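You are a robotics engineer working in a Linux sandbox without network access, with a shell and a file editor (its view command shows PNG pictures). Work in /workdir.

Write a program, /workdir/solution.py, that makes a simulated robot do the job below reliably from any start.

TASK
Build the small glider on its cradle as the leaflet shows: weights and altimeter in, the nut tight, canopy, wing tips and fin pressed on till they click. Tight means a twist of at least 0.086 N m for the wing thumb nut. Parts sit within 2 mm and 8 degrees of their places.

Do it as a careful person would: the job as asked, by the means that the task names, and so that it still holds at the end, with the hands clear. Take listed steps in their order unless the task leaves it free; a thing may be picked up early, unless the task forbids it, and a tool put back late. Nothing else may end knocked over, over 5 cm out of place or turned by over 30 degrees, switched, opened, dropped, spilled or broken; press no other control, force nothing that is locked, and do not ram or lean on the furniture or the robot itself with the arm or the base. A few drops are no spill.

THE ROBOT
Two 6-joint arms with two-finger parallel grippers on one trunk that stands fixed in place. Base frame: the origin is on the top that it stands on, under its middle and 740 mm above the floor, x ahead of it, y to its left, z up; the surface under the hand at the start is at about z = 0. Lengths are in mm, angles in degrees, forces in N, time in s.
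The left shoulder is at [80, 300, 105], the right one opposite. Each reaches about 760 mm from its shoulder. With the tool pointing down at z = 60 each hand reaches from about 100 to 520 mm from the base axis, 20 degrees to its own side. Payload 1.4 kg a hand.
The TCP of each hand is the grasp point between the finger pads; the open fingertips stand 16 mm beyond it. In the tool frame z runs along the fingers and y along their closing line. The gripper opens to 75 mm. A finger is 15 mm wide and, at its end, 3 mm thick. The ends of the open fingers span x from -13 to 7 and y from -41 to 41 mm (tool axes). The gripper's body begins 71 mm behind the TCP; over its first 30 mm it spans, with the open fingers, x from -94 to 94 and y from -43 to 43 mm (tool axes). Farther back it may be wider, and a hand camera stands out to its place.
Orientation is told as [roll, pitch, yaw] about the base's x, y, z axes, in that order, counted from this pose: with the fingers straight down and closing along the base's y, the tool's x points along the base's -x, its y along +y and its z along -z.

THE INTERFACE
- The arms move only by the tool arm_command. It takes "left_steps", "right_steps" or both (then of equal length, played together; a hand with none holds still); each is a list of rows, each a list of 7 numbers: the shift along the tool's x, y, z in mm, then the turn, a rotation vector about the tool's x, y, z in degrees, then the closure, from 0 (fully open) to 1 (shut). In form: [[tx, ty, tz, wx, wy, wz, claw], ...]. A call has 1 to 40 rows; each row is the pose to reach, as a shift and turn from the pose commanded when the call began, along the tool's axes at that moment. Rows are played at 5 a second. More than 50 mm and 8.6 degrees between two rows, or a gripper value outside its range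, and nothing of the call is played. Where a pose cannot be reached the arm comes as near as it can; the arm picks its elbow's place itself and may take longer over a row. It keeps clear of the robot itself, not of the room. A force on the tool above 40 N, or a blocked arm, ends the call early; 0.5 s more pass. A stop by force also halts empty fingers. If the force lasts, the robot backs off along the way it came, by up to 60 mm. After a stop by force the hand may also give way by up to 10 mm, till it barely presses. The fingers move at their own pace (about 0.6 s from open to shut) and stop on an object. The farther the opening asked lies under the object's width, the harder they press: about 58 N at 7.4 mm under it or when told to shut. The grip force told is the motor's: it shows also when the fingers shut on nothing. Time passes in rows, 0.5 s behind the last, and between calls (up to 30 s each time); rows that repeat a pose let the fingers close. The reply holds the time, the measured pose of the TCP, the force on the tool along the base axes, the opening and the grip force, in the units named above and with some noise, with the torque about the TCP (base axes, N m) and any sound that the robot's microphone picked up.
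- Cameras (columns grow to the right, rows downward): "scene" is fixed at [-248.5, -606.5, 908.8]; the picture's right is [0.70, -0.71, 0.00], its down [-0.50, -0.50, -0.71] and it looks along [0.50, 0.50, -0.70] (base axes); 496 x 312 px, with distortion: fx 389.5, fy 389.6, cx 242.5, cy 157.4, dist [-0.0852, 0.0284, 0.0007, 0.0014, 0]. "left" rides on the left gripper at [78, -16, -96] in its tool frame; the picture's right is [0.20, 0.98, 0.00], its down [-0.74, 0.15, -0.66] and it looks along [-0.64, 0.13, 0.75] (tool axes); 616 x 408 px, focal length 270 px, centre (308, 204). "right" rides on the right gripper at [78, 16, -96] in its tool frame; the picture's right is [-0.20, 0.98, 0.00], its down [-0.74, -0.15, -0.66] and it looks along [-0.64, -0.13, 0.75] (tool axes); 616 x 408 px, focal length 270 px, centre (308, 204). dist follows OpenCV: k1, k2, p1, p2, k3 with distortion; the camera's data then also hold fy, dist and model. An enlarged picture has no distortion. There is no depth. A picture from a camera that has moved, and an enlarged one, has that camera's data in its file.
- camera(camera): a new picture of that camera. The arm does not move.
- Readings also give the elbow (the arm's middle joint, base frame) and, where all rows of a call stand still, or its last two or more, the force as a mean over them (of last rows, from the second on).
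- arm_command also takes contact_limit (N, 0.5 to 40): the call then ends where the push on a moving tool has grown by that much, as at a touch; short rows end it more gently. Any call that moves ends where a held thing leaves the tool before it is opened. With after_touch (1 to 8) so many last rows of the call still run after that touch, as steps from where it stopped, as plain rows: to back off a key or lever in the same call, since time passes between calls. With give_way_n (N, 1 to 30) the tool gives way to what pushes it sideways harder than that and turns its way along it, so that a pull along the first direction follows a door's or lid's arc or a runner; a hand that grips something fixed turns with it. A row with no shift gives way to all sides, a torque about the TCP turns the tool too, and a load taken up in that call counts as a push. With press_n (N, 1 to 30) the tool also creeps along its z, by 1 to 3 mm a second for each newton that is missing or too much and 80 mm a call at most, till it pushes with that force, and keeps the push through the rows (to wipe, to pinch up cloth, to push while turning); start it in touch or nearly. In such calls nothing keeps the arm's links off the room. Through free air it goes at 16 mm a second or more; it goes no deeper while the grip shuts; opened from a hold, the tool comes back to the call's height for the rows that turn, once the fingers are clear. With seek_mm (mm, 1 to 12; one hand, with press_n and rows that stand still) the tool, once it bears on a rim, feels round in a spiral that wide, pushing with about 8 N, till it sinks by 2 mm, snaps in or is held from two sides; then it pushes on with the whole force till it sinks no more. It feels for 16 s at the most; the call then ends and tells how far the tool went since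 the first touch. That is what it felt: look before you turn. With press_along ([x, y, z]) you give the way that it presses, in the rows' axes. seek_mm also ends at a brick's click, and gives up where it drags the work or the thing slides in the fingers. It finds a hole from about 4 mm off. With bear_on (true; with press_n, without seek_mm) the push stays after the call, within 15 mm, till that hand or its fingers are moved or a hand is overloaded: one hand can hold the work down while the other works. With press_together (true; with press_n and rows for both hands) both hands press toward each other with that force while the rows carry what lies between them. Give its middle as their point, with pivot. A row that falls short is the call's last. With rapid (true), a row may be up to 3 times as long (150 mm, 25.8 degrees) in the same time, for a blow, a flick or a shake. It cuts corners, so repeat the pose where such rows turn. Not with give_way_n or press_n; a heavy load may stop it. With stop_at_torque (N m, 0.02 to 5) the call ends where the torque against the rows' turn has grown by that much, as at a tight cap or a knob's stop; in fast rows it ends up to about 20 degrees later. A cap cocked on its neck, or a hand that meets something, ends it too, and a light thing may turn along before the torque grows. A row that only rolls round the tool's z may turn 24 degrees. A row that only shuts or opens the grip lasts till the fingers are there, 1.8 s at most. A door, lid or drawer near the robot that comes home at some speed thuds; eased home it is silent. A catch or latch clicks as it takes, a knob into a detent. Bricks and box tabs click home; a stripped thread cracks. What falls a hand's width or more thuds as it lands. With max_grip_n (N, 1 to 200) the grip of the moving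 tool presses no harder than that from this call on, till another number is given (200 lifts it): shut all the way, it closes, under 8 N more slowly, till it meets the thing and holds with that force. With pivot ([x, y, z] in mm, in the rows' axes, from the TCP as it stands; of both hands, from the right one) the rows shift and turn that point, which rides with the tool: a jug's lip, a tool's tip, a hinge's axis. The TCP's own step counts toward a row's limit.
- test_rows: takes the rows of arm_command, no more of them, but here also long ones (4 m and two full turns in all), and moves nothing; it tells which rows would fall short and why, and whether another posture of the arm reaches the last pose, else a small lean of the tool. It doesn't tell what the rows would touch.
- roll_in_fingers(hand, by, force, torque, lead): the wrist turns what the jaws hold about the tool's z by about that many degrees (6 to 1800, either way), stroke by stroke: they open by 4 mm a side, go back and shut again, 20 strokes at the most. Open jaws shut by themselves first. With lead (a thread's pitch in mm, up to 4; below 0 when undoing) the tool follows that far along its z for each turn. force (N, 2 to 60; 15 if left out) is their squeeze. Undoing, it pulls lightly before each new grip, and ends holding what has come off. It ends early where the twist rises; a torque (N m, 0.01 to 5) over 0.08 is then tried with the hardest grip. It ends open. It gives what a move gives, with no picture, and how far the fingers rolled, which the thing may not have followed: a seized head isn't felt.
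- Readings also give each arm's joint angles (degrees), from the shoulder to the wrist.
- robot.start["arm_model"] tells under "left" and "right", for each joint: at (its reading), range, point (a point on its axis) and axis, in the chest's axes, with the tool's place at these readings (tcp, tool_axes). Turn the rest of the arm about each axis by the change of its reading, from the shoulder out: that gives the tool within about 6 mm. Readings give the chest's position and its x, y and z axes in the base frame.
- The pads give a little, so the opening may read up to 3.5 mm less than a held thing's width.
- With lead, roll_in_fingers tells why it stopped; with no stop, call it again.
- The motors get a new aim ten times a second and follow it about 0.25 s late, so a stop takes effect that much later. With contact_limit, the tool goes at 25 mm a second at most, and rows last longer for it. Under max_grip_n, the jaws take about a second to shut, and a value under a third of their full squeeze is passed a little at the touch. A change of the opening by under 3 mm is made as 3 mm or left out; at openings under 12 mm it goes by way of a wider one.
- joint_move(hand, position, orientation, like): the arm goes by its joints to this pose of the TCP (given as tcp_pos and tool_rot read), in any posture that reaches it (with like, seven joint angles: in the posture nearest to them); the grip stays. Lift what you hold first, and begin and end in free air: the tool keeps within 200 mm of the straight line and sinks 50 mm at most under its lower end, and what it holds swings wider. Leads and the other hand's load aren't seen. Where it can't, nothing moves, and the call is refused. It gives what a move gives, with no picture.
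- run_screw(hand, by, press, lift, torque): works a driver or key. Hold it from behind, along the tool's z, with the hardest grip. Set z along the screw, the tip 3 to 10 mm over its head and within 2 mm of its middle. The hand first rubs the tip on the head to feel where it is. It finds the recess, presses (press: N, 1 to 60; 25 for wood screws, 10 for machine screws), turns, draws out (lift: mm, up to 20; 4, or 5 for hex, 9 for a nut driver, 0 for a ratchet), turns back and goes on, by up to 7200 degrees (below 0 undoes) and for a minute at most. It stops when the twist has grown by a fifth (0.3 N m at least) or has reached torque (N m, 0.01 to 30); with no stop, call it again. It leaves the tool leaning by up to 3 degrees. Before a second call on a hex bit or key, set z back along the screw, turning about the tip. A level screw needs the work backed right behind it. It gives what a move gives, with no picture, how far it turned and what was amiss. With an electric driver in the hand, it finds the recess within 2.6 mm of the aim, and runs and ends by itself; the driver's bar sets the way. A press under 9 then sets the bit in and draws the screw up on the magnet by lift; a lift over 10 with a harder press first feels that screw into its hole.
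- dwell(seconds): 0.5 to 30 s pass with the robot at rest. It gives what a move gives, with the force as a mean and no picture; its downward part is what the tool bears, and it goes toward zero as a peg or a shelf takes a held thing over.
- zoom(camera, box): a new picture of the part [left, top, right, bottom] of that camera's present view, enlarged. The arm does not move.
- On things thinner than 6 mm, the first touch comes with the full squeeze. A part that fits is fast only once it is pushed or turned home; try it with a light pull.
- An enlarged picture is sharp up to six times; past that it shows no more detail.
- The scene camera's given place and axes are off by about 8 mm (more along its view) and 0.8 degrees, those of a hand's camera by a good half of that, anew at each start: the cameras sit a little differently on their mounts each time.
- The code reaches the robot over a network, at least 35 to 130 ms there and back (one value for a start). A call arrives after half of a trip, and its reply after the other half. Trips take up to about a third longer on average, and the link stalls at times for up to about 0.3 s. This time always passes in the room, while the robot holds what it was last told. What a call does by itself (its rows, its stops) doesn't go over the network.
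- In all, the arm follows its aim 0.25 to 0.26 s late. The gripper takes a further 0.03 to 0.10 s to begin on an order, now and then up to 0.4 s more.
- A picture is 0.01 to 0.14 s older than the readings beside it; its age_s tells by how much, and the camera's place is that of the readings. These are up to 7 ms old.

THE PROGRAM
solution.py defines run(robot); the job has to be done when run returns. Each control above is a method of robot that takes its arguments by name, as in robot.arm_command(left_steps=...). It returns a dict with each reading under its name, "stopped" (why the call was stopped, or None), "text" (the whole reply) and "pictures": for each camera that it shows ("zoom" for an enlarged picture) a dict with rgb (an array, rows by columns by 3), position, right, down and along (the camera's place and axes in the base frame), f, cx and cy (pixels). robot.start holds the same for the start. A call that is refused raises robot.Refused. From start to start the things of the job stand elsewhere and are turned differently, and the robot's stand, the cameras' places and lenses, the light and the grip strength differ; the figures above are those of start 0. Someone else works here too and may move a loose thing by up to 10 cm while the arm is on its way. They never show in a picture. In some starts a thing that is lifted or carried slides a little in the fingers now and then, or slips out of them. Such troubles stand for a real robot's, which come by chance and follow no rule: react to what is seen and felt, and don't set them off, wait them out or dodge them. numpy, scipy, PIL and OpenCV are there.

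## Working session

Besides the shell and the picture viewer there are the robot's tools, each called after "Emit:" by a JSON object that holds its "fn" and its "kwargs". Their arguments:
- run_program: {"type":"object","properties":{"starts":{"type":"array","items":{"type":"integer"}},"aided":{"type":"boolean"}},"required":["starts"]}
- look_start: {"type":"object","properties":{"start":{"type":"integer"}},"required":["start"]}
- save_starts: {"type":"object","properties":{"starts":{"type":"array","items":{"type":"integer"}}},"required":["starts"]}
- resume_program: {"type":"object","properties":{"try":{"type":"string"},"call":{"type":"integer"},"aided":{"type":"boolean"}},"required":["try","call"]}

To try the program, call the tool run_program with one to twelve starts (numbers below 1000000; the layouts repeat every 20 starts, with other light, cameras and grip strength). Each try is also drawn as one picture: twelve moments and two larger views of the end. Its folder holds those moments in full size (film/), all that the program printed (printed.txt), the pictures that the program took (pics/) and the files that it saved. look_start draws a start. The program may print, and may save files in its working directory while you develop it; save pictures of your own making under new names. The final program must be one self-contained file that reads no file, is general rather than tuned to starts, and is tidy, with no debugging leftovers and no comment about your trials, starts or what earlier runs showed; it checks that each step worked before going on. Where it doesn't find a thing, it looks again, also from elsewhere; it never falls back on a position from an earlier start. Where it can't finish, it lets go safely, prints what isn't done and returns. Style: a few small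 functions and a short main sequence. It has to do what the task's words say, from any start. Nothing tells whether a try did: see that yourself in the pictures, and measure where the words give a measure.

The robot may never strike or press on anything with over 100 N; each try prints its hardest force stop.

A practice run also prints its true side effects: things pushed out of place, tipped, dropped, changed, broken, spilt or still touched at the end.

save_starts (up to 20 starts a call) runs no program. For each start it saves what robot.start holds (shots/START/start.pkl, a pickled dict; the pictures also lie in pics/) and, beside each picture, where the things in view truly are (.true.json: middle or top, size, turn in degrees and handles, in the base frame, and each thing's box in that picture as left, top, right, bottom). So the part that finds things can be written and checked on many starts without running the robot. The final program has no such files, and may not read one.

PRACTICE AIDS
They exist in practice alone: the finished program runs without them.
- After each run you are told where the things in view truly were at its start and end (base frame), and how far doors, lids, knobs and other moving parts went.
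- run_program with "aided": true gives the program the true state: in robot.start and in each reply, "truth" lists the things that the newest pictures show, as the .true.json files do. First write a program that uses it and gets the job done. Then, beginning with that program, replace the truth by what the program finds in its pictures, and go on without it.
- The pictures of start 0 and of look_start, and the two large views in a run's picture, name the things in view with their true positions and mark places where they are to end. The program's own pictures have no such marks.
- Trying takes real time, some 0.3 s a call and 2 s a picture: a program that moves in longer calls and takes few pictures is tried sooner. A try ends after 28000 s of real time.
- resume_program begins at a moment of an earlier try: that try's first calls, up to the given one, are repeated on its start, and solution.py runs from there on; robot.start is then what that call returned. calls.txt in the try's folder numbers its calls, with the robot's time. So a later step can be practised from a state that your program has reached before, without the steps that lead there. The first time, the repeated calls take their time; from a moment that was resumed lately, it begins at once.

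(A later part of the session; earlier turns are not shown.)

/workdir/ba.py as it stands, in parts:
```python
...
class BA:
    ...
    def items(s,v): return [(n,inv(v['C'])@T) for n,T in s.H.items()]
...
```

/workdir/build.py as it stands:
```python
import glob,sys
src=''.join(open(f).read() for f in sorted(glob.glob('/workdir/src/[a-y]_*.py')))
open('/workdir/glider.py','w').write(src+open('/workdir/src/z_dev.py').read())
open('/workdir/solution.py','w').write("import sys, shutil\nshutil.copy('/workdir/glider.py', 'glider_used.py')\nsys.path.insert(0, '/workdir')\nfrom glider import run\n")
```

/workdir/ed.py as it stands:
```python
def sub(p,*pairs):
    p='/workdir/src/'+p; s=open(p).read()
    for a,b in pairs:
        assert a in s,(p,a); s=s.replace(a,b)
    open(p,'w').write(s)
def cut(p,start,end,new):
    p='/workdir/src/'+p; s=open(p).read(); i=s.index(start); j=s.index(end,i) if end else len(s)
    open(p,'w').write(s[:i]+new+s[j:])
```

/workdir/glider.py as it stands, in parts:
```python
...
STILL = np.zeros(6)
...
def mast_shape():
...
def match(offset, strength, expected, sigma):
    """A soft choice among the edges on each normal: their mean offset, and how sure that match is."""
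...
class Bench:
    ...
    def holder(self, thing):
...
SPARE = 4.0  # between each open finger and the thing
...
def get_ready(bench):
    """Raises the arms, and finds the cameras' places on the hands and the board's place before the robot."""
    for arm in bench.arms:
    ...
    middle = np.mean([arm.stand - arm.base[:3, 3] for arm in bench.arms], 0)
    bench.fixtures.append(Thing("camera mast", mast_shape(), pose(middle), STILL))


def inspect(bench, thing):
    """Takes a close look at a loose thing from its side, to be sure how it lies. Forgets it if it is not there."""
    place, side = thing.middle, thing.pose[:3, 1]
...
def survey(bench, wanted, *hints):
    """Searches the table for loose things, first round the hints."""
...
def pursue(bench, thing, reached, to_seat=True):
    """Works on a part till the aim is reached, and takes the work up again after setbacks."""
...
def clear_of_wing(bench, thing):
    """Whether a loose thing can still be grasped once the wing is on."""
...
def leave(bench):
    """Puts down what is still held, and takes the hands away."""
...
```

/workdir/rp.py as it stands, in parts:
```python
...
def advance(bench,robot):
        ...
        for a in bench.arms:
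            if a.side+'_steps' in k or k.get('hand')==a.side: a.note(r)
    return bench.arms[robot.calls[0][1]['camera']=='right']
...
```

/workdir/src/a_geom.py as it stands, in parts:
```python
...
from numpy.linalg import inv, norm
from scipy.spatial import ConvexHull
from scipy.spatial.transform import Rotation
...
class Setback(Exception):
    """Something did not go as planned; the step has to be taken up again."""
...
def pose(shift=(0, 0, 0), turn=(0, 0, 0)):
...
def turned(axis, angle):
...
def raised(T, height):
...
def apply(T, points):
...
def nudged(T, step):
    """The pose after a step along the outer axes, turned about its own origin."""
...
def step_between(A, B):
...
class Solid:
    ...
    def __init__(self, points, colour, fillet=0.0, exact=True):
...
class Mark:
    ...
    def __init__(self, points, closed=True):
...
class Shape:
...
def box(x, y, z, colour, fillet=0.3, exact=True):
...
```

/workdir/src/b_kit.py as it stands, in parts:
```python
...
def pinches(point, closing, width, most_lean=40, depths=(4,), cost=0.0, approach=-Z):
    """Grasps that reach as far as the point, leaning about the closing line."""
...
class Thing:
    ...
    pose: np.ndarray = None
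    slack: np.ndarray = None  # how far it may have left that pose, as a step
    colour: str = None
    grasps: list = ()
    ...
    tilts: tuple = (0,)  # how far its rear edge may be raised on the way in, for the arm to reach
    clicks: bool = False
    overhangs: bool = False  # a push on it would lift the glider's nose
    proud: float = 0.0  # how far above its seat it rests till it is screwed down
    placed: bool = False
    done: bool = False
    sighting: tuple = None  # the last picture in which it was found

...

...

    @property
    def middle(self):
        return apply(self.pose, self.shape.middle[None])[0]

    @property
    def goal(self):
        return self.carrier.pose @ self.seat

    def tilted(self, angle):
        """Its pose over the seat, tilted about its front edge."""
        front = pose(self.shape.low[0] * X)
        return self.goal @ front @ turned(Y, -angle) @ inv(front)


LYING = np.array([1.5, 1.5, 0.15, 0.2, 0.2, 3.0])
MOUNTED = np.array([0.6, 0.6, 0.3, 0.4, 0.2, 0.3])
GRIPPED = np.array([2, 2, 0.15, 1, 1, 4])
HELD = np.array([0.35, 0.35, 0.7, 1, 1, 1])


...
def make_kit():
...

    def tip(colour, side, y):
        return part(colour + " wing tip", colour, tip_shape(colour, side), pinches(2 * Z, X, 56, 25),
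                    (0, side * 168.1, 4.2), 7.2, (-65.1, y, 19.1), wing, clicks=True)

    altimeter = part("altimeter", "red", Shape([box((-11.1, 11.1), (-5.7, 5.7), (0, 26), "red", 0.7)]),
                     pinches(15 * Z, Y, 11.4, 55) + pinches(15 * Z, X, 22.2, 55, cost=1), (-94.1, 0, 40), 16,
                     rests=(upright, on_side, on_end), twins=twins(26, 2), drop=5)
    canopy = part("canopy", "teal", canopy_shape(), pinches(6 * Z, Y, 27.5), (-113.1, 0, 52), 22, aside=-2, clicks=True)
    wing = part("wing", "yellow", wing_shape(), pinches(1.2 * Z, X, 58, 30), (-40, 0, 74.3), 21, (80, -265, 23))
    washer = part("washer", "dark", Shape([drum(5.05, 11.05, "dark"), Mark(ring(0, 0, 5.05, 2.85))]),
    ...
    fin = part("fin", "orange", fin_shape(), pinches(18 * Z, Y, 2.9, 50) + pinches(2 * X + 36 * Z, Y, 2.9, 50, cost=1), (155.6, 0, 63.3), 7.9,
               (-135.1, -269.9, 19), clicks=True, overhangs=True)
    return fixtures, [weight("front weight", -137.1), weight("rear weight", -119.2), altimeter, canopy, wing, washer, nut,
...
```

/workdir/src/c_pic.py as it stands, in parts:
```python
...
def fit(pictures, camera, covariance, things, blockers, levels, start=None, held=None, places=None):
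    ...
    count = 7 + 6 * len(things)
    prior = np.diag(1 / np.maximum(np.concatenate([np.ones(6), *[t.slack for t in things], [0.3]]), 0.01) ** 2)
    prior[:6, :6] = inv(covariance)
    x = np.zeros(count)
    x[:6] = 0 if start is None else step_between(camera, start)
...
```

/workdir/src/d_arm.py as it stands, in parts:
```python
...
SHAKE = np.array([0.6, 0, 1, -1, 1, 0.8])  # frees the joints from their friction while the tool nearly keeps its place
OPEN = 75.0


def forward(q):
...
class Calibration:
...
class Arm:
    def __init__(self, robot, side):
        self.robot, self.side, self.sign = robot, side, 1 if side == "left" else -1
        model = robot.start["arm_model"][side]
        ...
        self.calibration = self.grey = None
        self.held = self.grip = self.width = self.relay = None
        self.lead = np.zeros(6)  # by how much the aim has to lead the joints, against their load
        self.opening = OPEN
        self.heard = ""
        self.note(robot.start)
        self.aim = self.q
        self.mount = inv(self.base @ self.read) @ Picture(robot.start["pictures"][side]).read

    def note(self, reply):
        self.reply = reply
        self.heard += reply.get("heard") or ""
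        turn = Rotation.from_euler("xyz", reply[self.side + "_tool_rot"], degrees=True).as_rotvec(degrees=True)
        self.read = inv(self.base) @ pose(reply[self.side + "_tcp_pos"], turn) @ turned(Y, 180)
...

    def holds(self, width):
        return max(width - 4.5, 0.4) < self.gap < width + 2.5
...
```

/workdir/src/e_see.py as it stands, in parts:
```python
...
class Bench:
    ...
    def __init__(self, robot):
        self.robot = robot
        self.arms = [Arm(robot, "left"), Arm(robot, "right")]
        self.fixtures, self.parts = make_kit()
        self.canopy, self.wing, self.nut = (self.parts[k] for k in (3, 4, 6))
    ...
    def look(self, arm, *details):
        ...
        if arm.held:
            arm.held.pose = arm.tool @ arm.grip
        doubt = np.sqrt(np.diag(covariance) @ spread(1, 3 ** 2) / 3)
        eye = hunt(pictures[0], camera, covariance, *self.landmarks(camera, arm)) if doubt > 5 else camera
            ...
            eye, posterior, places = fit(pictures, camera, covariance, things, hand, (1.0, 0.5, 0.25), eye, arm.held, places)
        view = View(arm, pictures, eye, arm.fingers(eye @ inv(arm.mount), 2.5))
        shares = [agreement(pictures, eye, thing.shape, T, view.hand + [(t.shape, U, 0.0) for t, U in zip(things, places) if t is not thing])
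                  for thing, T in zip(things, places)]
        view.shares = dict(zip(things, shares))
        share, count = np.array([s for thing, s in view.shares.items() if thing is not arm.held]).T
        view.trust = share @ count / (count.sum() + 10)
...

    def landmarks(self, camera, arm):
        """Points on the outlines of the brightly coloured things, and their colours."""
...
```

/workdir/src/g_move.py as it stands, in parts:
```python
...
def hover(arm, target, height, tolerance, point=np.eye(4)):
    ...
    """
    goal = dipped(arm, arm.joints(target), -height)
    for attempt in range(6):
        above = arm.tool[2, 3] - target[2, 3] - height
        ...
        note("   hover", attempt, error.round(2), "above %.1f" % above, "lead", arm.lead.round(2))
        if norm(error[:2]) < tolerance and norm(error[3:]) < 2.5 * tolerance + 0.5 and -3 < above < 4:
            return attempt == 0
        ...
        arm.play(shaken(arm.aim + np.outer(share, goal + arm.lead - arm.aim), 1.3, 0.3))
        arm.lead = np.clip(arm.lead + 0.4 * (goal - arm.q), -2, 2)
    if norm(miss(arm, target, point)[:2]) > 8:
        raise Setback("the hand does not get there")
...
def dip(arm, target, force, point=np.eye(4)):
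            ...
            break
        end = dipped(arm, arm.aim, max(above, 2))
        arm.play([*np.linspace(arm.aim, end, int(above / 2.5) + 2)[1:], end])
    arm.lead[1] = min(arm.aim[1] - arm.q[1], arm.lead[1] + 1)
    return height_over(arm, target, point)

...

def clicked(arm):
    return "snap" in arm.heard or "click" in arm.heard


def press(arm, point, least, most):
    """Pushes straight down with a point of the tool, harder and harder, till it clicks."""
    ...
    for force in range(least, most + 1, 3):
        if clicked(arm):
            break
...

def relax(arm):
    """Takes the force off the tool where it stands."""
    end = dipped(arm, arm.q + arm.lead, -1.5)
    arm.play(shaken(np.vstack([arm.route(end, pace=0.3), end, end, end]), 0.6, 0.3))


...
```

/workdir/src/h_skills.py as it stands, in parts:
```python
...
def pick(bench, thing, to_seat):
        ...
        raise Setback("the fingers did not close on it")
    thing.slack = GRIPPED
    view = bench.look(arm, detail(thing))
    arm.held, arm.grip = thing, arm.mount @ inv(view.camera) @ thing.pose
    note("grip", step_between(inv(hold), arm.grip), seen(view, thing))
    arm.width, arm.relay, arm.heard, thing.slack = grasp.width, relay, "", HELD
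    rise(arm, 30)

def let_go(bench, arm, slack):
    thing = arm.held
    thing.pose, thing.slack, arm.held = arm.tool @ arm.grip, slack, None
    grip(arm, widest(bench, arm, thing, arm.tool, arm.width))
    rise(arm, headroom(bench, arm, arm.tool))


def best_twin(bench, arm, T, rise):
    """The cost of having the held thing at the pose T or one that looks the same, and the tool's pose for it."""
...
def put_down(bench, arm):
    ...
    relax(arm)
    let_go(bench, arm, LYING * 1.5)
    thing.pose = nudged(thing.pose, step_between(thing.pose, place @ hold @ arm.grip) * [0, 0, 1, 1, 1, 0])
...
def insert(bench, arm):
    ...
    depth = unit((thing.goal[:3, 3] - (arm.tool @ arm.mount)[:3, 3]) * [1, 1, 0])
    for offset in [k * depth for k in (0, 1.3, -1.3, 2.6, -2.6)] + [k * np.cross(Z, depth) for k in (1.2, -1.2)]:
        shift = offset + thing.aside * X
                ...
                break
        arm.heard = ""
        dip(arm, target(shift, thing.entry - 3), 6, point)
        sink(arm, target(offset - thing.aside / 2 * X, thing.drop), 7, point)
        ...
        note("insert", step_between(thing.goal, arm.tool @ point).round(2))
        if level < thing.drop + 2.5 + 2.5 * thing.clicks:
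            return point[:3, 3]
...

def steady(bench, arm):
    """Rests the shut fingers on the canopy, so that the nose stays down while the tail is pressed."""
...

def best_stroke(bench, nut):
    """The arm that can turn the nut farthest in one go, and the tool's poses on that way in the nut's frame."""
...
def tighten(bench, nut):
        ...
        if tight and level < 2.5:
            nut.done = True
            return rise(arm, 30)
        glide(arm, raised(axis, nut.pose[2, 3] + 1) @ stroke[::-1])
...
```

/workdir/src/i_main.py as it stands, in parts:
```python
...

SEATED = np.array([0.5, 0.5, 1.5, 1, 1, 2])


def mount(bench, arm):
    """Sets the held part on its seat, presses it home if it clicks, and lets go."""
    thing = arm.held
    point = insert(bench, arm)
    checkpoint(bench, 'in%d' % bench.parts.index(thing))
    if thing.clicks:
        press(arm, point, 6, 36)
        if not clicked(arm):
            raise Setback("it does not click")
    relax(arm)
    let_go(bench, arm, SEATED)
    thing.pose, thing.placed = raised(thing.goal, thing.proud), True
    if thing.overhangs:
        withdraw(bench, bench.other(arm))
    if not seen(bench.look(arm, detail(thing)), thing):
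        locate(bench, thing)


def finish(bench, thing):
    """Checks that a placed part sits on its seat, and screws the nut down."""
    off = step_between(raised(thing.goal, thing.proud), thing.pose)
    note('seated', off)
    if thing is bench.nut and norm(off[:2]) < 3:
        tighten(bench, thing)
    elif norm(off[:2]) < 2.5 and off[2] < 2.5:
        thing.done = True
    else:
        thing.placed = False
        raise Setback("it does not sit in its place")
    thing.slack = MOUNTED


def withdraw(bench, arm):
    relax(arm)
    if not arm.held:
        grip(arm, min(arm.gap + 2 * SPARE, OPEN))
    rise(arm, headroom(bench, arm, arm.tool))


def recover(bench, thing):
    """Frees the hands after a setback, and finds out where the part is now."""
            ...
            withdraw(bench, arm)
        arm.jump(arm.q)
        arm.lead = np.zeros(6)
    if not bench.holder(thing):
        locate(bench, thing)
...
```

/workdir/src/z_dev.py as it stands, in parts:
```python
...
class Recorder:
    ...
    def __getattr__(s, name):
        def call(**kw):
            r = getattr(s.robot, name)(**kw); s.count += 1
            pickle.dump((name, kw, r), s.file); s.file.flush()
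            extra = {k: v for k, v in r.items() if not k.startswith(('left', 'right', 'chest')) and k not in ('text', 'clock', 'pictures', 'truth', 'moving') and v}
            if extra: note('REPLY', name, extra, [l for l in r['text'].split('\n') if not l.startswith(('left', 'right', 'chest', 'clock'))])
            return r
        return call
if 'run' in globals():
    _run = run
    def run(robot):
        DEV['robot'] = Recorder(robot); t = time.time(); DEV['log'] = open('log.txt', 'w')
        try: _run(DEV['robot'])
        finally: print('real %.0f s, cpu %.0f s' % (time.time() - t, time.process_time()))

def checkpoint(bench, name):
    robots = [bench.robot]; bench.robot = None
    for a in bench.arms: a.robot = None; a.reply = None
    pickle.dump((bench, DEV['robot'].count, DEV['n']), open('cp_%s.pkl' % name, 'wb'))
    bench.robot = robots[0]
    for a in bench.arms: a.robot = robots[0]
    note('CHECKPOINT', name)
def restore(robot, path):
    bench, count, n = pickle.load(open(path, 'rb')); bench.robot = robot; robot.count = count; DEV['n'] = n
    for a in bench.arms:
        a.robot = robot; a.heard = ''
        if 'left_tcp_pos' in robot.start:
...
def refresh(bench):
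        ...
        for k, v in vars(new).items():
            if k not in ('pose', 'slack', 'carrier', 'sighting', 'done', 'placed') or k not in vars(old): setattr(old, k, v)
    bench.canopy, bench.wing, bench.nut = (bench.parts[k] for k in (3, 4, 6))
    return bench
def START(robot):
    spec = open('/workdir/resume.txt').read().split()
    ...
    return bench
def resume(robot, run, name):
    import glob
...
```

View /workdir/pics/a.png

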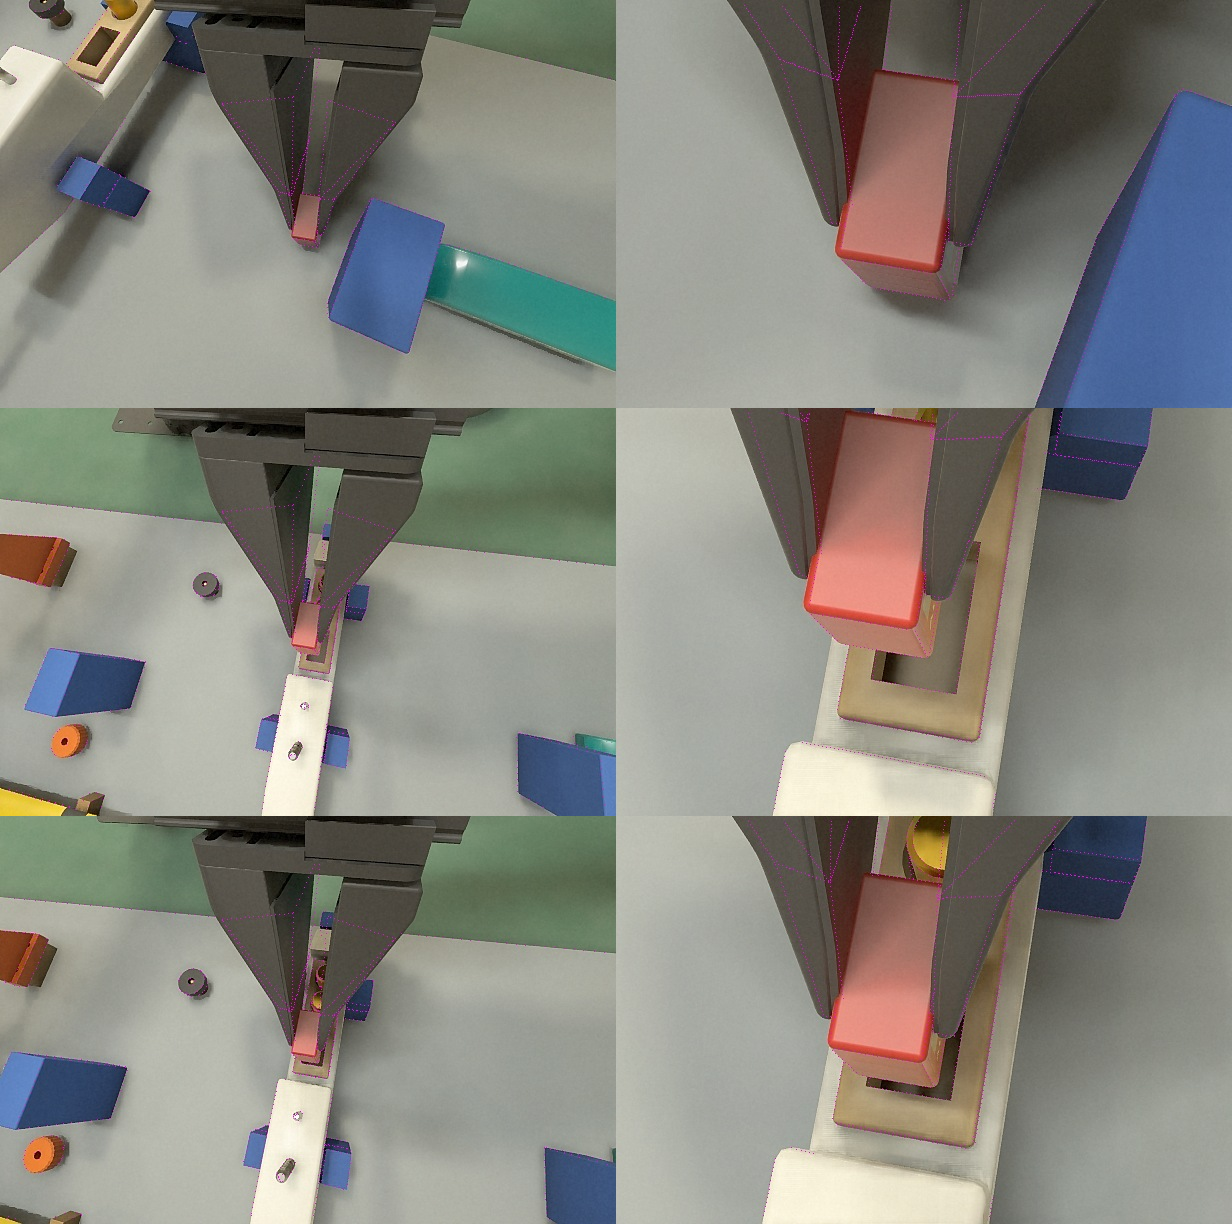

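```bash
cd /workdir; cp -r src old/src_033; cat > e.py <<'E'
from ed import *
sub('a_geom.py',("from scipy.spatial import ConvexHull","from scipy.linalg import block_diag\nfrom scipy.spatial import ConvexHull"))
sub('b_kit.py',
("    slack: np.ndarray = None  # how far it may have left that pose, as a step\n","    slack: np.ndarray = None  # how far it may have left that pose, as a step along its slack axes\n"),
("    clicks: bool = False\n","    button: tuple = None  # where to push on it, if it has to click\n"),
("    placed: bool = False\n","    heading: float = 0.0  # the turn of its slack axes about the vertical\n    placed: bool = False\n"),
("    def tilted(self, angle):",'''    @property
    def firmness(self):
        """The inverse covariance of its pose."""
        axes = np.kron(np.eye(2), turned(Z, self.heading)[:3, :3])
        return axes / np.maximum(self.slack, 0.01) ** 2 @ axes.T

    def tilted(self, angle):'''),
("GRIPPED = np.array([2, 2, 0.15, 1, 1, 4])\nHELD = np.array([0.35, 0.35, 0.7, 1, 1, 1])\n",
 "SEATED = np.array([0.5, 0.5, 1.5, 1, 1, 2])\nGRIPPED = np.array([1.2, 0.4, 0.15, 0.4, 0.4, 0.5])  # these three have y along the line on which the fingers close\nHELD = np.array([0.35, 0.15, 0.7, 0.4, 1, 0.3])\nSLID = np.array([4, 0.15, 4, 0.4, 10, 0.3])\n"),
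("pinches(2 * Z, X, 56, 25)","pinches(3.7 * Z, X, 56, 25)"),
("wing, clicks=True)","wing, button=(0, 0, 8.45))"),
('Shape([box((-11.1, 11.1), (-5.7, 5.7), (0, 26), "red", 0.7)])','Shape([box((-11, 11), (-6, 6), (0, 26), "red", 1.2)])'),
("pinches(15 * Z, Y, 11.4, 55) + pinches(15 * Z, X, 22.2, 55, cost=1)","pinches(15 * Z, Y, 12, 55) + pinches(15 * Z, X, 22, 55, cost=1)"),
("aside=-2, clicks=True)","aside=-2, button=(0, 0, 20))"),
("21, (80, -265, 23))","21, (80, -265, 23), drop=1.5)"),
("(-135.1, -269.9, 19), clicks=True, overhangs=True)","(-135.1, -269.9, 19), button=(9, 0, 67.7), overhangs=True)"),
)
sub('c_pic.py',
("""    prior = np.diag(1 / np.maximum(np.concatenate([np.ones(6), *[t.slack for t in things], [0.3]]), 0.01) ** 2)
    prior[:6, :6] = inv(covariance)
""","""    prior = block_diag(inv(covariance), *[thing.firmness for thing in things], 1 / 0.3 ** 2)
"""))
sub('d_arm.py',
("    def __init__(self, robot, side):\n        self.robot, self.side, self.sign = robot, side, 1 if side == \"left\" else -1",
 "    def __init__(self, robot, side, sounds):\n        self.robot, self.side, self.sounds, self.sign = robot, side, sounds, 1 if side == \"left\" else -1"),
("self.held = self.grip = self.width = self.relay = None\n","self.held = self.grip = self.ideal = None  # the thing, its pose in the tool's frame, and that pose as planned\n        self.width = self.relay = None\n"),
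('        self.heard = ""\n',''),
('        self.heard += reply.get("heard") or ""\n','        self.sounds.append(reply.get("heard") or "")\n'),
("        self.note(robot.start)","        self.take_in(robot.start)"),("def note(self","def take_in(self"),("self.note(","self.take_in("),
("""                self.aim = self.q
                raise Setback(self.reply["stopped"] or "the arm fell short")
""","""                trouble, self.aim = self.reply["stopped"] or "the arm fell short", self.q
                self.jump(self.q)
                raise Setback(trouble)
"""),
("    def holds(self, width):",'''    @property
    def clicked(self):
        """Whether a part has been heard to snap home, and not to pop off again."""
        heard = " ".join(self.sounds)
        return max(heard.rfind("snap"), heard.rfind("click")) > heard.rfind("pop")

    def square(self, thing, grip):
        """Takes it that the thing lies flat between the pads, as near to the grip as that allows."""
        thing.pose = self.tool @ nudged(self.ideal, step_between(self.ideal, grip) * [1, 0, 1, 0, 1, 0])
        thing.heading = np.degrees(np.arctan2(-self.tool[0, 1], self.tool[1, 1]))

    def holds(self, width):'''))
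sub('e_see.py',
('        self.arms = [Arm(robot, "left"), Arm(robot, "right")]\n','        self.sounds = []\n        self.arms = [Arm(robot, side, self.sounds) for side in ("left", "right")]\n'),
("            arm.held.pose = arm.tool @ arm.grip\n        doubt","            arm.square(arm.held, arm.grip)\n        doubt"),
("""        view = View(arm, pictures, eye, arm.fingers(eye @ inv(arm.mount), 2.5))
""","""        view = View(arm, pictures, eye, arm.fingers(eye @ inv(arm.mount), 2.5))
        if arm.held:
            k = things.index(arm.held)
            places[k] = self.after_slide(view, arm.held, places[k])
"""),
("    def landmarks(self, camera, arm):",'''    def after_slide(self, view, thing, T):
        """The pose of a held thing that fits the view clearly better than T, if it has slid in the fingers."""
        blockers = self.blockers(view, thing)
        share = agreement(view.pictures, view.camera, thing.shape, T, blockers)[0]
        for start in (pose(), raised(pose(), -4)) if share < 0.7 else ():
            guess = Thing("guess", thing.shape, start @ T, SLID, heading=thing.heading)
            U = fit(view.pictures, view.camera, 1e-6 * np.eye(6), [guess], blockers, (3, 2, 1, 0.5), held=guess)[2][0]
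            better, count = agreement(view.pictures, view.camera, thing.shape, U, blockers)
            note("slide?", round(share, 2), round(better, 2), count, step_between(T, U).round(1))
            if better > share + 0.15 and count > 30:
                return U
        return T

    def landmarks(self, camera, arm):'''))
sub('g_move.py',
("""    goal = dipped(arm, arm.joints(target), -height)
""","""    goal, arm.lead[1] = dipped(arm, arm.joints(target), -height), 0
"""),
("and -3 < above < 4:","and abs(above) < 4:"),
("""        arm.lead = np.clip(arm.lead + 0.4 * (goal - arm.q), -2, 2)
""","""        astray = abs(arm.tool[2, 3] - target[2, 3] - height) > 3
        arm.lead = np.clip(arm.lead + 0.4 * (goal - arm.q) * [1, astray, 1, 1, 1, 1], -2, 2)
"""),
("""        end = dipped(arm, arm.aim, max(above, 2))
        arm.play([*np.linspace(arm.aim, end, int(above / 2.5) + 2)[1:], end])
    arm.lead[1] = min(arm.aim[1] - arm.q[1], arm.lead[1] + 1)
""","""        start = np.r_[arm.aim[0], max(arm.aim[1], arm.q[1] + 0.5), arm.aim[2:]]
        end = dipped(arm, start, max(above, 2))
        arm.play([*np.linspace(start, end, int(above / 2.5) + 2), end])
    arm.lead[1] = 0.3
"""),
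('''def clicked(arm):
    return "snap" in arm.heard or "click" in arm.heard


''',''),
("        if clicked(arm):","        if arm.clicked:"),
("""    \"\"\"Takes the force off the tool where it stands.\"\"\"
    end = dipped(arm, arm.q + arm.lead, -1.5)
    arm.play(shaken(np.vstack([arm.route(end, pace=0.3), end, end, end]), 0.6, 0.3))
""","""    \"\"\"Takes most of the force off the tool where it stands.\"\"\"
    arm.lead[1] = 0
    arm.play(arm.route(arm.q + arm.lead, pace=0.4))
"""))
sub('h_skills.py',
("""    thing.slack = GRIPPED
    view""","""    arm.ideal, thing.slack = inv(hold), GRIPPED
    arm.square(thing, inv(arm.tool) @ thing.pose)
    view"""),
("""    arm.width, arm.relay, arm.heard, thing.slack = grasp.width, relay, "", HELD
""","""    arm.width, arm.relay, thing.slack = grasp.width, relay, HELD
    bench.sounds.clear()
"""),
("""    thing = arm.held
    thing.pose, thing.slack, arm.held = arm.tool @ arm.grip, slack, None
""","""    thing = arm.held
    relax(arm)
    thing.pose, thing.slack, arm.held = arm.tool @ arm.grip, slack, None
"""),
("""    relax(arm)
    let_go(bench, arm, LYING * 1.5)""","""    let_go(bench, arm, LYING * 1.5)"""),
('        arm.heard = ""\n',''),
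("if level < thing.drop + 2.5 + 2.5 * thing.clicks:","if arm.clicked or level < thing.drop + (5 if thing.button else 2.5):"),
("(0, 1.3, -1.3, 2.6, -2.6)] + [k * np.cross(Z, depth) for k in (1.2, -1.2)]","(0, 1.2, -1.2, 0, 2.4, -2.4)]"),
)
cut('h_skills.py','def steady(bench, arm):','def best_stroke','''def fingertip_pose(arm, spot, least_lean):
    """The most upright pose that has the fingertips on the spot, leaning away from the arm's base; and its merit."""
    x, y, _ = spot - arm.stand
    leans = np.arange(least_lean, 55, 5)
    tools = pose(spot) @ turned(Z, np.degrees(np.arctan2(y, x))) @ turned(Y, 180 - leans) @ pose((-5, 0, -16))
    merits = np.minimum(arm.room(raised(tools, 25)), 10) - leans / 50
    return tools[merits.argmax()], merits.max()


def come_down(bench, arm, tool):
    """Lowers the shut fingers from close above till they bear."""
    hover(arm, tool, 8, 1.5)
    dip(arm, tool, 7)


def steady(bench, arm):
    """Bears down on the wing, so that the nose stays down while the tail is pressed."""
    tool = fingertip_pose(arm, apply(bench.wing.pose, np.array([[-10, 75 * arm.sign, 7.45]]))[0], 30)[0]
    travel(bench, arm, lifted(arm, arm.joints(tool), 25), 0)
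    bench.look(arm)
    come_down(bench, arm, tool)
    press(arm, FINGERTIP, 12, 12)


def push_home(bench, thing):
    """Presses a part that sits loosely on its seat with the shut fingers."""
    def button():
        return apply(thing.pose, np.array([thing.button]))[0]

    arm = max(bench.arms, key=lambda arm: fingertip_pose(arm, button(), 10)[1])
    alone(bench, arm)
    travel(bench, arm, lifted(arm, arm.joints(fingertip_pose(arm, button(), 10)[0]), 25), 0)
    if thing.overhangs:
        steady(bench, bench.other(arm))
    bench.look(arm, detail(thing))
    come_down(bench, arm, fingertip_pose(arm, button(), 10)[0])
    press(arm, FINGERTIP, 9, 39)
    withdraw(bench, arm)
    if thing.overhangs:
        withdraw(bench, bench.other(arm))
    bench.look(arm, detail(thing))
    if not arm.clicked:
        raise Setback("it does not click")


''')
sub('h_skills.py',("def best_twin(bench",'''def withdraw(bench, arm):
    relax(arm)
    if not arm.held and arm.gap > 0.4:
        grip(arm, min(arm.gap + 2 * SPARE, OPEN))
    rise(arm, headroom(bench, arm, arm.tool))


def best_twin(bench'''))
sub('d_arm.py',("OPEN = 75.0\n","OPEN = 75.0\nFINGERTIP = np.array([5.0, 0, 16])\n"))
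cut('i_main.py','SEATED = np','def recover','''def mount(bench, arm):
    """Sets the held part on its seat, presses it home if it clicks, and lets go."""
    thing = arm.held
    point = insert(bench, arm)
    checkpoint(bench, 'in%d' % bench.parts.index(thing))
    if thing.button:
        press(arm, point, 6, 33)
    let_go(bench, arm, SEATED)
    thing.pose, thing.placed = raised(thing.goal, thing.proud), True
    if thing.overhangs:
        withdraw(bench, bench.other(arm))
    if not seen(bench.look(arm, detail(thing)), thing):
        locate(bench, thing)


def finish(bench, thing):
    """Checks that a placed part sits on its seat, and makes it fast."""
    off = step_between(raised(thing.goal, thing.proud), thing.pose)
    loose = thing.button and not bench.arms[0].clicked
    note('seated', off, loose)
    if norm(off[:2]) > 3 or off[2] > (6 if loose or thing.proud else 2.5):
        thing.placed = False
        raise Setback("it does not sit in its place")
    if loose:
        push_home(bench, thing)
    elif thing is bench.nut:
        tighten(bench, thing)
    thing.done, thing.slack = True, MOUNTED


''')
sub('i_main.py',("clicked(arm)","arm.clicked"),
("""        arm.jump(arm.q)
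        arm.lead = np.zeros(6)
""","""        arm.lead = np.zeros(6)
"""))
sub('h_skills.py',("            nut.done = True\n",""))
sub('z_dev.py',
("            pickle.dump((name, kw, r), s.file); s.file.flush()\n","""            small = dict(r, pictures={k: dict(p, rgb=cv2.imencode('.jpg', p['rgb'], [cv2.IMWRITE_JPEG_QUALITY, 92])[1]) for k, p in (r.get('pictures') or {}).items() if name in ('camera', 'zoom')})
            pickle.dump((name, kw, small), s.file); s.file.flush()
"""),
("            if extra: note(","            if extra or 'out of reach' in r['text']: note("),
("    pickle.dump((bench, DEV['robot'].count, DEV['n']), open('cp_%s.pkl' % name, 'wb'))\n","""    kept = [t.sighting for t in bench.parts]
    for t in bench.parts: t.sighting = None
    pickle.dump((bench, DEV['robot'].count, DEV['n']), open('cp_%s.pkl' % name, 'wb'))
    for t, k in zip(bench.parts, kept): t.sighting = k
"""),
("a.robot = robot; a.heard = ''","a.robot = robot"),("a.note(","a.take_in("),
("'done', 'placed')","'done', 'placed', 'heading')"))
E
python e.py; sed -i 's/a\.note(r)/a.take_in(r)/' rp.py; cat > rec.py <<'E'
import pickle,glob,cv2
def load(run):
    d=sorted(glob.glob('/workdir/runs/%s*'%run))[-1]; f=open(d+'/rec.pkl','rb'); out=[]
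    try:
        while True: out.append(pickle.load(f))
    except EOFError: pass
    for n,k,r in out[1:]:
        for p in (r.get('pictures') or {}).values():
            if p['rgb'].ndim<3: p['rgb']=cv2.imdecode(p['rgb'],1)
    return out
E
grep -n "clicks\|heard\|clicked(" src/*.py; python build.py; python -c "import glider"; cat tplan.py | head -40
```

```text
src/d_arm.py:111:        self.sounds.append(reply.get("heard") or "")
src/d_arm.py:177:    def clicked(self):
src/d_arm.py:178:        """Whether a part has been heard to snap home, and not to pop off again."""
src/d_arm.py:179:        heard = " ".join(self.sounds)
src/d_arm.py:180:        return max(heard.rfind("snap"), heard.rfind("click")) > heard.rfind("pop")
src/g_move.py:103:    """Pushes straight down with a point of the tool, harder and harder, till it clicks."""
src/i_main.py:6:    """Sets the held part on its seat, presses it home if it clicks, and lets go."""
from glider import *
import json,sys,time
def setup(s):
    st=pickle.load(open(f'shots/{s}/start.pkl','rb'))
    class R: start=st
    b=Bench(R); th={}
    for c in ['scene','left','right']:
        for t in json.load(open(f'shots/{s}/pics/000_{c}.true.json'))['things']: th[(t['name'],tuple(t['centre']))]=t
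    th=list(th.values()); F=np.array([t for t in th if 'fusel' in t['name']][0]['centre'])*[1,1,0]
    for a in b.arms: a.calibration=Calibration(np.r_[a.base[:3,3]-F,0,0,0],spread(1,1))
    W=[t for t in th if 'weight' in t['name']]
    for p in b.parts:
        if p.pose is None:
            t=(W.pop() if W else None) if 'weight' in p.name else ([t for t in th if p.name in t['name']] or [None])[0]
            if t: p.pose=p.lying(p.rests[1 if t['tilt'] else 0],np.array(t['centre'])-F,t['yaw']+90)
    return b,F
if __name__=='__main__':
  DEV['quiet']=True
  for s in map(int,sys.argv[1:]):
    b,F=setup(s); out=[]; t0=time.time()
    for p in b.parts:
        txt=''
        for leg in range(4 if p.pose is not None else 0):
            try: arm,g,T,place=plan_carry(b,p,True)
            except Setback as e: txt+='FAIL'; break
            txt+='%s%d'%(arm.side[0],round(np.degrees(np.arccos(abs(g.tool[2,2])))))
            if place is None: break
            p.pose=place; txt+='>'
        p.pose=p.goal; out.append(p.name[:4]+':'+txt)
    print(s,F[:2],' '.join(out),'%.0fs'%(time.time()-t0),flush=True)
```

```bash
cd /workdir; cat > e.py <<'E'
from ed import *
cut('i_main.py','def run(robot)',None,'''def run(robot):
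    bench = Bench(robot)
    try:
        get_ready(bench)
        for thing in bench.parts:
            if thing is bench.wing:
                pursue(bench, bench.nut, lambda: clear_of_wing(bench, bench.nut), to_seat=False)
            pursue(bench, thing, lambda: thing.done)
    except (Setback, robot.Refused) as trouble:
        print(trouble)
    leave(bench)
    missing = [thing.name for thing in bench.parts if not thing.done]
    print("Not done: " + ", ".join(missing) if missing else "The glider is built.")
''')
sub('h_skills.py',('''    """Raises the arms, and finds the cameras' places on the hands and the board's place before the robot."""''',
'''    """Finds the cameras' places on the hands, the board's place before the robot, and the loose parts."""'''),
('''mast_shape(), pose(middle), STILL))
''','''mast_shape(), pose(middle), STILL))
    checkpoint(bench, 'ready')
    survey(bench, [thing for thing in bench.parts if thing.pose is None])
    checkpoint(bench, 'survey')
'''))
cut('z_dev.py',"if 'run' in globals():","def checkpoint",'''_run = run
def run(robot):
    global Bench, get_ready, clear_of_wing
    DEV['robot'] = robot = Recorder(robot); t = time.time(); DEV['log'] = open('log.txt', 'w')
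    spec = open('/workdir/resume.txt').read().split()
    if spec:
        bench = resume(robot, *spec[:2]); original = Bench
        class Maker:
            def __call__(s, robot): globals()['Bench'] = original; return bench
        Bench, get_ready = Maker(), lambda bench: None
        if bench.wing.placed or bench.holder(bench.wing): clear_of_wing = lambda *a: True
        exec(' '.join(spec[2:]), globals(), dict(bench=bench))
    try: _run(robot)
    finally: print('real %.0f s, cpu %.0f s' % (time.time() - t, time.process_time()))

''')
cut('z_dev.py','def START','def resume','')
E
python e.py; cat > build.py <<'E'
import glob,sys,re
src=''.join(open(f).read() for f in sorted(glob.glob('/workdir/src/[a-y]_*.py')))
open('/workdir/glider.py','w').write(src+open('/workdir/src/z_dev.py').read())
final=''.join(l for l in src.splitlines(True) if not re.match(r'\s*(note|checkpoint)\(',l)).rstrip()+'\n'
compile(final,'final','exec'); open('/workdir/final.py','w').write(final)
open('/workdir/solution.py','w').write(final if sys.argv[1:]==['final'] else "import sys, shutil\nshutil.copy('/workdir/glider.py', 'glider_used.py')\nsys.path.insert(0, '/workdir')\nfrom glider import run\n")
E
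python build.py; python -c "import glider, final"; python tplan.py 0 1 5 10 13 2; cat resume.txt
```

```text
0 [363. -50.] fron:l5 rear:r0 alti:l10 cano:r0 wing:r10 wash:r10 nut:r10 gree:l5 red :r0 tail:r40 fin:r5>r30 3s
1 [ 413. -100.] fron: rear: alti:l35 cano:r20 wing:r10 wash:r10 nut:r10 gree:l10 red :r0 tail:r45 fin:r30 1s
5 [413.   0.] fron:l5 rear: alti:l10 cano:l0>l10 wing:r20 wash:l15 nut:l40 gree:l5 red :r5 tail:l20>r30 fin:r45 3s
10 [ 413. -150.] fron:r0 rear:r0 alti:r20 cano:l25 wing:r0 wash:r5 nut: gree:l15 red :r0 tail:r35 fin:r30 2s
13 [ 363. -100.] fron: rear: alti: cano:l10 wing:r5 wash:r5 nut:FAIL gree:l5 red :r0 tail:r30 fin:r0>r25 1s
2 [ 413. -100.] fron:l45 rear:r0 alti:l15 cano:l0>r0 wing:r10 wash:r10 nut:r15 gree:l10 red :r0 tail:r45 fin:r30 4s
```

Emit:
{"fn": "run_program", "kwargs": {"starts": [25,30]}}

```text
start 25: the program ran to its end; ended at 843 s after 579 calls; force stops 0; side effects: none; picture: runs/034_start25/film.png
truly, at the start (base frame, mm): altimeter middle [396.0, 64.0, 22.0], turned 160.0 degrees; yellow wing middle [493.0, -265.0, 29.0], turned -90.0 degrees; black wing washer middle [278.0, -110.0, 22.0], turned -90.0 degrees; tailplane middle [473.0, 220.0, 25.0], turned -90.0 degrees; teal canopy middle [273.0, 189.0, 20.0], turned 98.0 degrees; wing thumb nut middle [543.0, 43.0, 16.0], turned 171.0 degrees; green wing tip middle [348.0, 372.0, 38.0], turned -90.0 degrees; red wing tip middle [348.0, -387.0, 38.0], turned -90.0 degrees; orange fin middle [281.0, -270.0, 53.0], turned -90.0 degrees; small glider leaflet middle [639.0, 315.0, 142.0], turned -90.0 degrees; glider rigging board middle [473.0, 30.0, 37.0], turned -90.0 degrees; white fuselage middle [413.0, 0.0, 65.0], turned -90.0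 degrees; red terry cloth middle [327.0, -597.0, 20.0], its own corners [[317.0, -571.0, 3.0], [431.0, -572.0, 3.0], [440.0, -600.0, 3.0], [245.0, -530.0, 3.0]], 26% lying open; orange t-shirt middle [572.0, -590.0, 35.0], its own corners (two of the hem, then the upper outer ends) [[491.0, -585.0, 2.0], [567.0, -567.0, 1.0], [588.0, -688.0, 1.0], [511.0, -517.0, 3.0]], the middle of its top edge [664.0, -643.0, 2.0], 17% lying open
truly, at the end (base frame, mm): yellow wing middle [374.0, 0.0, 80.0], turned -90.0 degrees; black wing washer middle [379.0, 0.0, 84.0], turned -30.0 degrees; tailplane middle [473.0, 223.0, 25.0], turned -90.0 degrees; teal canopy middle [301.0, 0.0, 63.0], turned -90.0 degrees; wing thumb nut middle [501.0, 137.0, 21.0], turned 95.0 degrees; green wing tip middle [348.0, 371.0, 38.0], turned -90.0 degrees; red wing tip middle [348.0, -387.0, 38.0], turned -90.0 degrees; orange fin middle [281.0, -270.0, 53.0], turned -90.0 degrees; red terry cloth middle [327.0, -597.0, 20.0], its own corners [[317.0, -571.0, 3.0], [431.0, -572.0, 3.0], [440.0, -600.0, 3.0], [245.0, -530.0, 3.0]], 26% lying open; small glider leaflet middle [640.0, 316.0, 142.0], turned -90.0 degrees; white fuselage middle [414.0, 0.0, 65.0], turned -90.0 degrees; orange t-shirt middle [572.0, -590.0, 35.0], its own corners (two of the hem, then the upper outer ends) [[491.0, -585.0, 2.0], [567.0, -567.0, 1.0], [588.0, -688.0, 1.0], [511.0, -517.0, 3.0]], the middle of its top edge [664.0, -643.0, 2.0], 17% lying open; glider rigging board middle [473.0, 30.0, 37.0], turned -90.0 degrees; grey sock middle [261.0, -770.0, 29.0], its own corners (two of the hem, then the upper outer ends) [[235.0, -806.0, 5.0], [290.0, -754.0, 9.0], [248.0, -735.0, 10.0], [293.0, -729.0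, 10.0]], the middle of its top edge [259.0, -809.0, 35.0], 21% lying open
nut: there is no way to grasp it
nut: there is no way to grasp it
nut: the fingers met something
nut: the fingers met something
nut: it is not where it was
nut: it is not where it was
giving up on the nut
Not done: nut, green wing tip, red wing tip, tailplane, fin
real 821 s, cpu 44 s

start 30: the program ran to its end; ended at 1094 s after 817 calls; force stops 0; side effects: none; picture: runs/034_start30/film.png
truly, at the start (base frame, mm): brass nose weight middle [150.0, -105.0, 13.0], turned -72.0 degrees; brass nose weight middle [213.0, -53.0, 22.0], turned -14.0 degrees; altimeter middle [410.0, 77.0, 22.0], turned -55.0 degrees; yellow wing middle [493.0, -415.0, 29.0], turned -90.0 degrees; black wing washer middle [278.0, -260.0, 22.0], turned -90.0 degrees; tailplane middle [473.0, 70.0, 25.0], turned -90.0 degrees; green wing tip middle [348.0, 222.0, 38.0], turned -90.0 degrees; red wing tip middle [348.0, -537.0, 38.0], turned -90.0 degrees; orange fin middle [281.0, -420.0, 53.0], turned -90.0 degrees; small glider leaflet middle [639.0, 165.0, 142.0], turned -90.0 degrees; red terry cloth middle [327.0, -747.0, 20.0], its own corners [[317.0, -721.0, 3.0], [431.0, -722.0, 3.0], [440.0, -750.0, 3.0], [245.0, -680.0, 3.0]], 26% lying open; white fuselage middle [413.0, -150.0, 65.0], turned -90.0 degrees; yellow polishing cloth middle [83.0, -899.0, 24.0], its own corners [[163.0, -875.0, 3.0], [142.0, -949.0, 10.0], [102.0, -955.0, 1.0], [57.0, -816.0, 2.0]], 22% lying open; grey sock middle [261.0, -920.0, 29.0], its own corners (two of the hem, then the upper outer ends) [[235.0, -956.0, 5.0], [290.0, -904.0, 9.0], [248.0, -885.0, 10.0], [293.0, -879.0, 10.0]],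 the middle of its top edge [259.0, -959.0, 35.0], 21% lying open; glider rigging board middle [473.0, -120.0, 37.0], turned -90.0 degrees; orange t-shirt middle [572.0, -740.0, 35.0], its own corners (two of the hem, then the upper outer ends) [[491.0, -735.0, 2.0], [567.0, -717.0, 1.0], [588.0, -838.0, 1.0], [511.0, -667.0, 3.0]], the middle of its top edge [664.0, -793.0, 2.0], 17% lying open
truly, at the end (base frame, mm): brass nose weight middle [274.0, -44.0, 22.0], turned -145.0 degrees; brass nose weight middle [276.0, -150.0, 53.0], turned -61.0 degrees; altimeter middle [410.0, 77.0, 22.0], turned -55.0 degrees; yellow wing middle [493.0, -415.0, 29.0], turned -90.0 degrees; black wing washer middle [278.0, -260.0, 22.0], turned -90.0 degrees; tailplane middle [473.0, 70.0, 25.0], turned -90.0 degrees; teal canopy middle [280.0, 64.0, 20.0], turned 165.0 degrees; wing thumb nut middle [426.0, -391.0, 16.0], turned -59.0 degrees; green wing tip middle [348.0, 221.0, 38.0], turned -90.0 degrees; red wing tip middle [348.0, -536.0, 38.0], turned -90.0 degrees; orange fin middle [280.0, -420.0, 53.0], turned -90.0 degrees; white fuselage middle [413.0, -150.0, 65.0], turned -90.0 degrees; glider rigging board middle [473.0, -120.0, 37.0], turned -90.0 degrees; small glider leaflet middle [639.0, 165.0, 142.0], turned -90.0 degrees; red terry cloth middle [327.0, -747.0, 20.0], its own corners [[317.0, -721.0, 3.0], [431.0, -722.0, 3.0], [440.0, -750.0, 3.0], [245.0, -680.0, 3.0]], 26% lying open
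rear weight: it does not go in
rear weight: it does not go in
rear weight: it does not go in
rear weight: it does not go in
rear weight: it does not go in
rear weight: it does not go in
giving up on the rear weight
Not done: rear weight, altimeter, canopy, wing, washer, nut, green wing tip, red wing tip, tailplane, fin
real 1214 s, cpu 63 s
```

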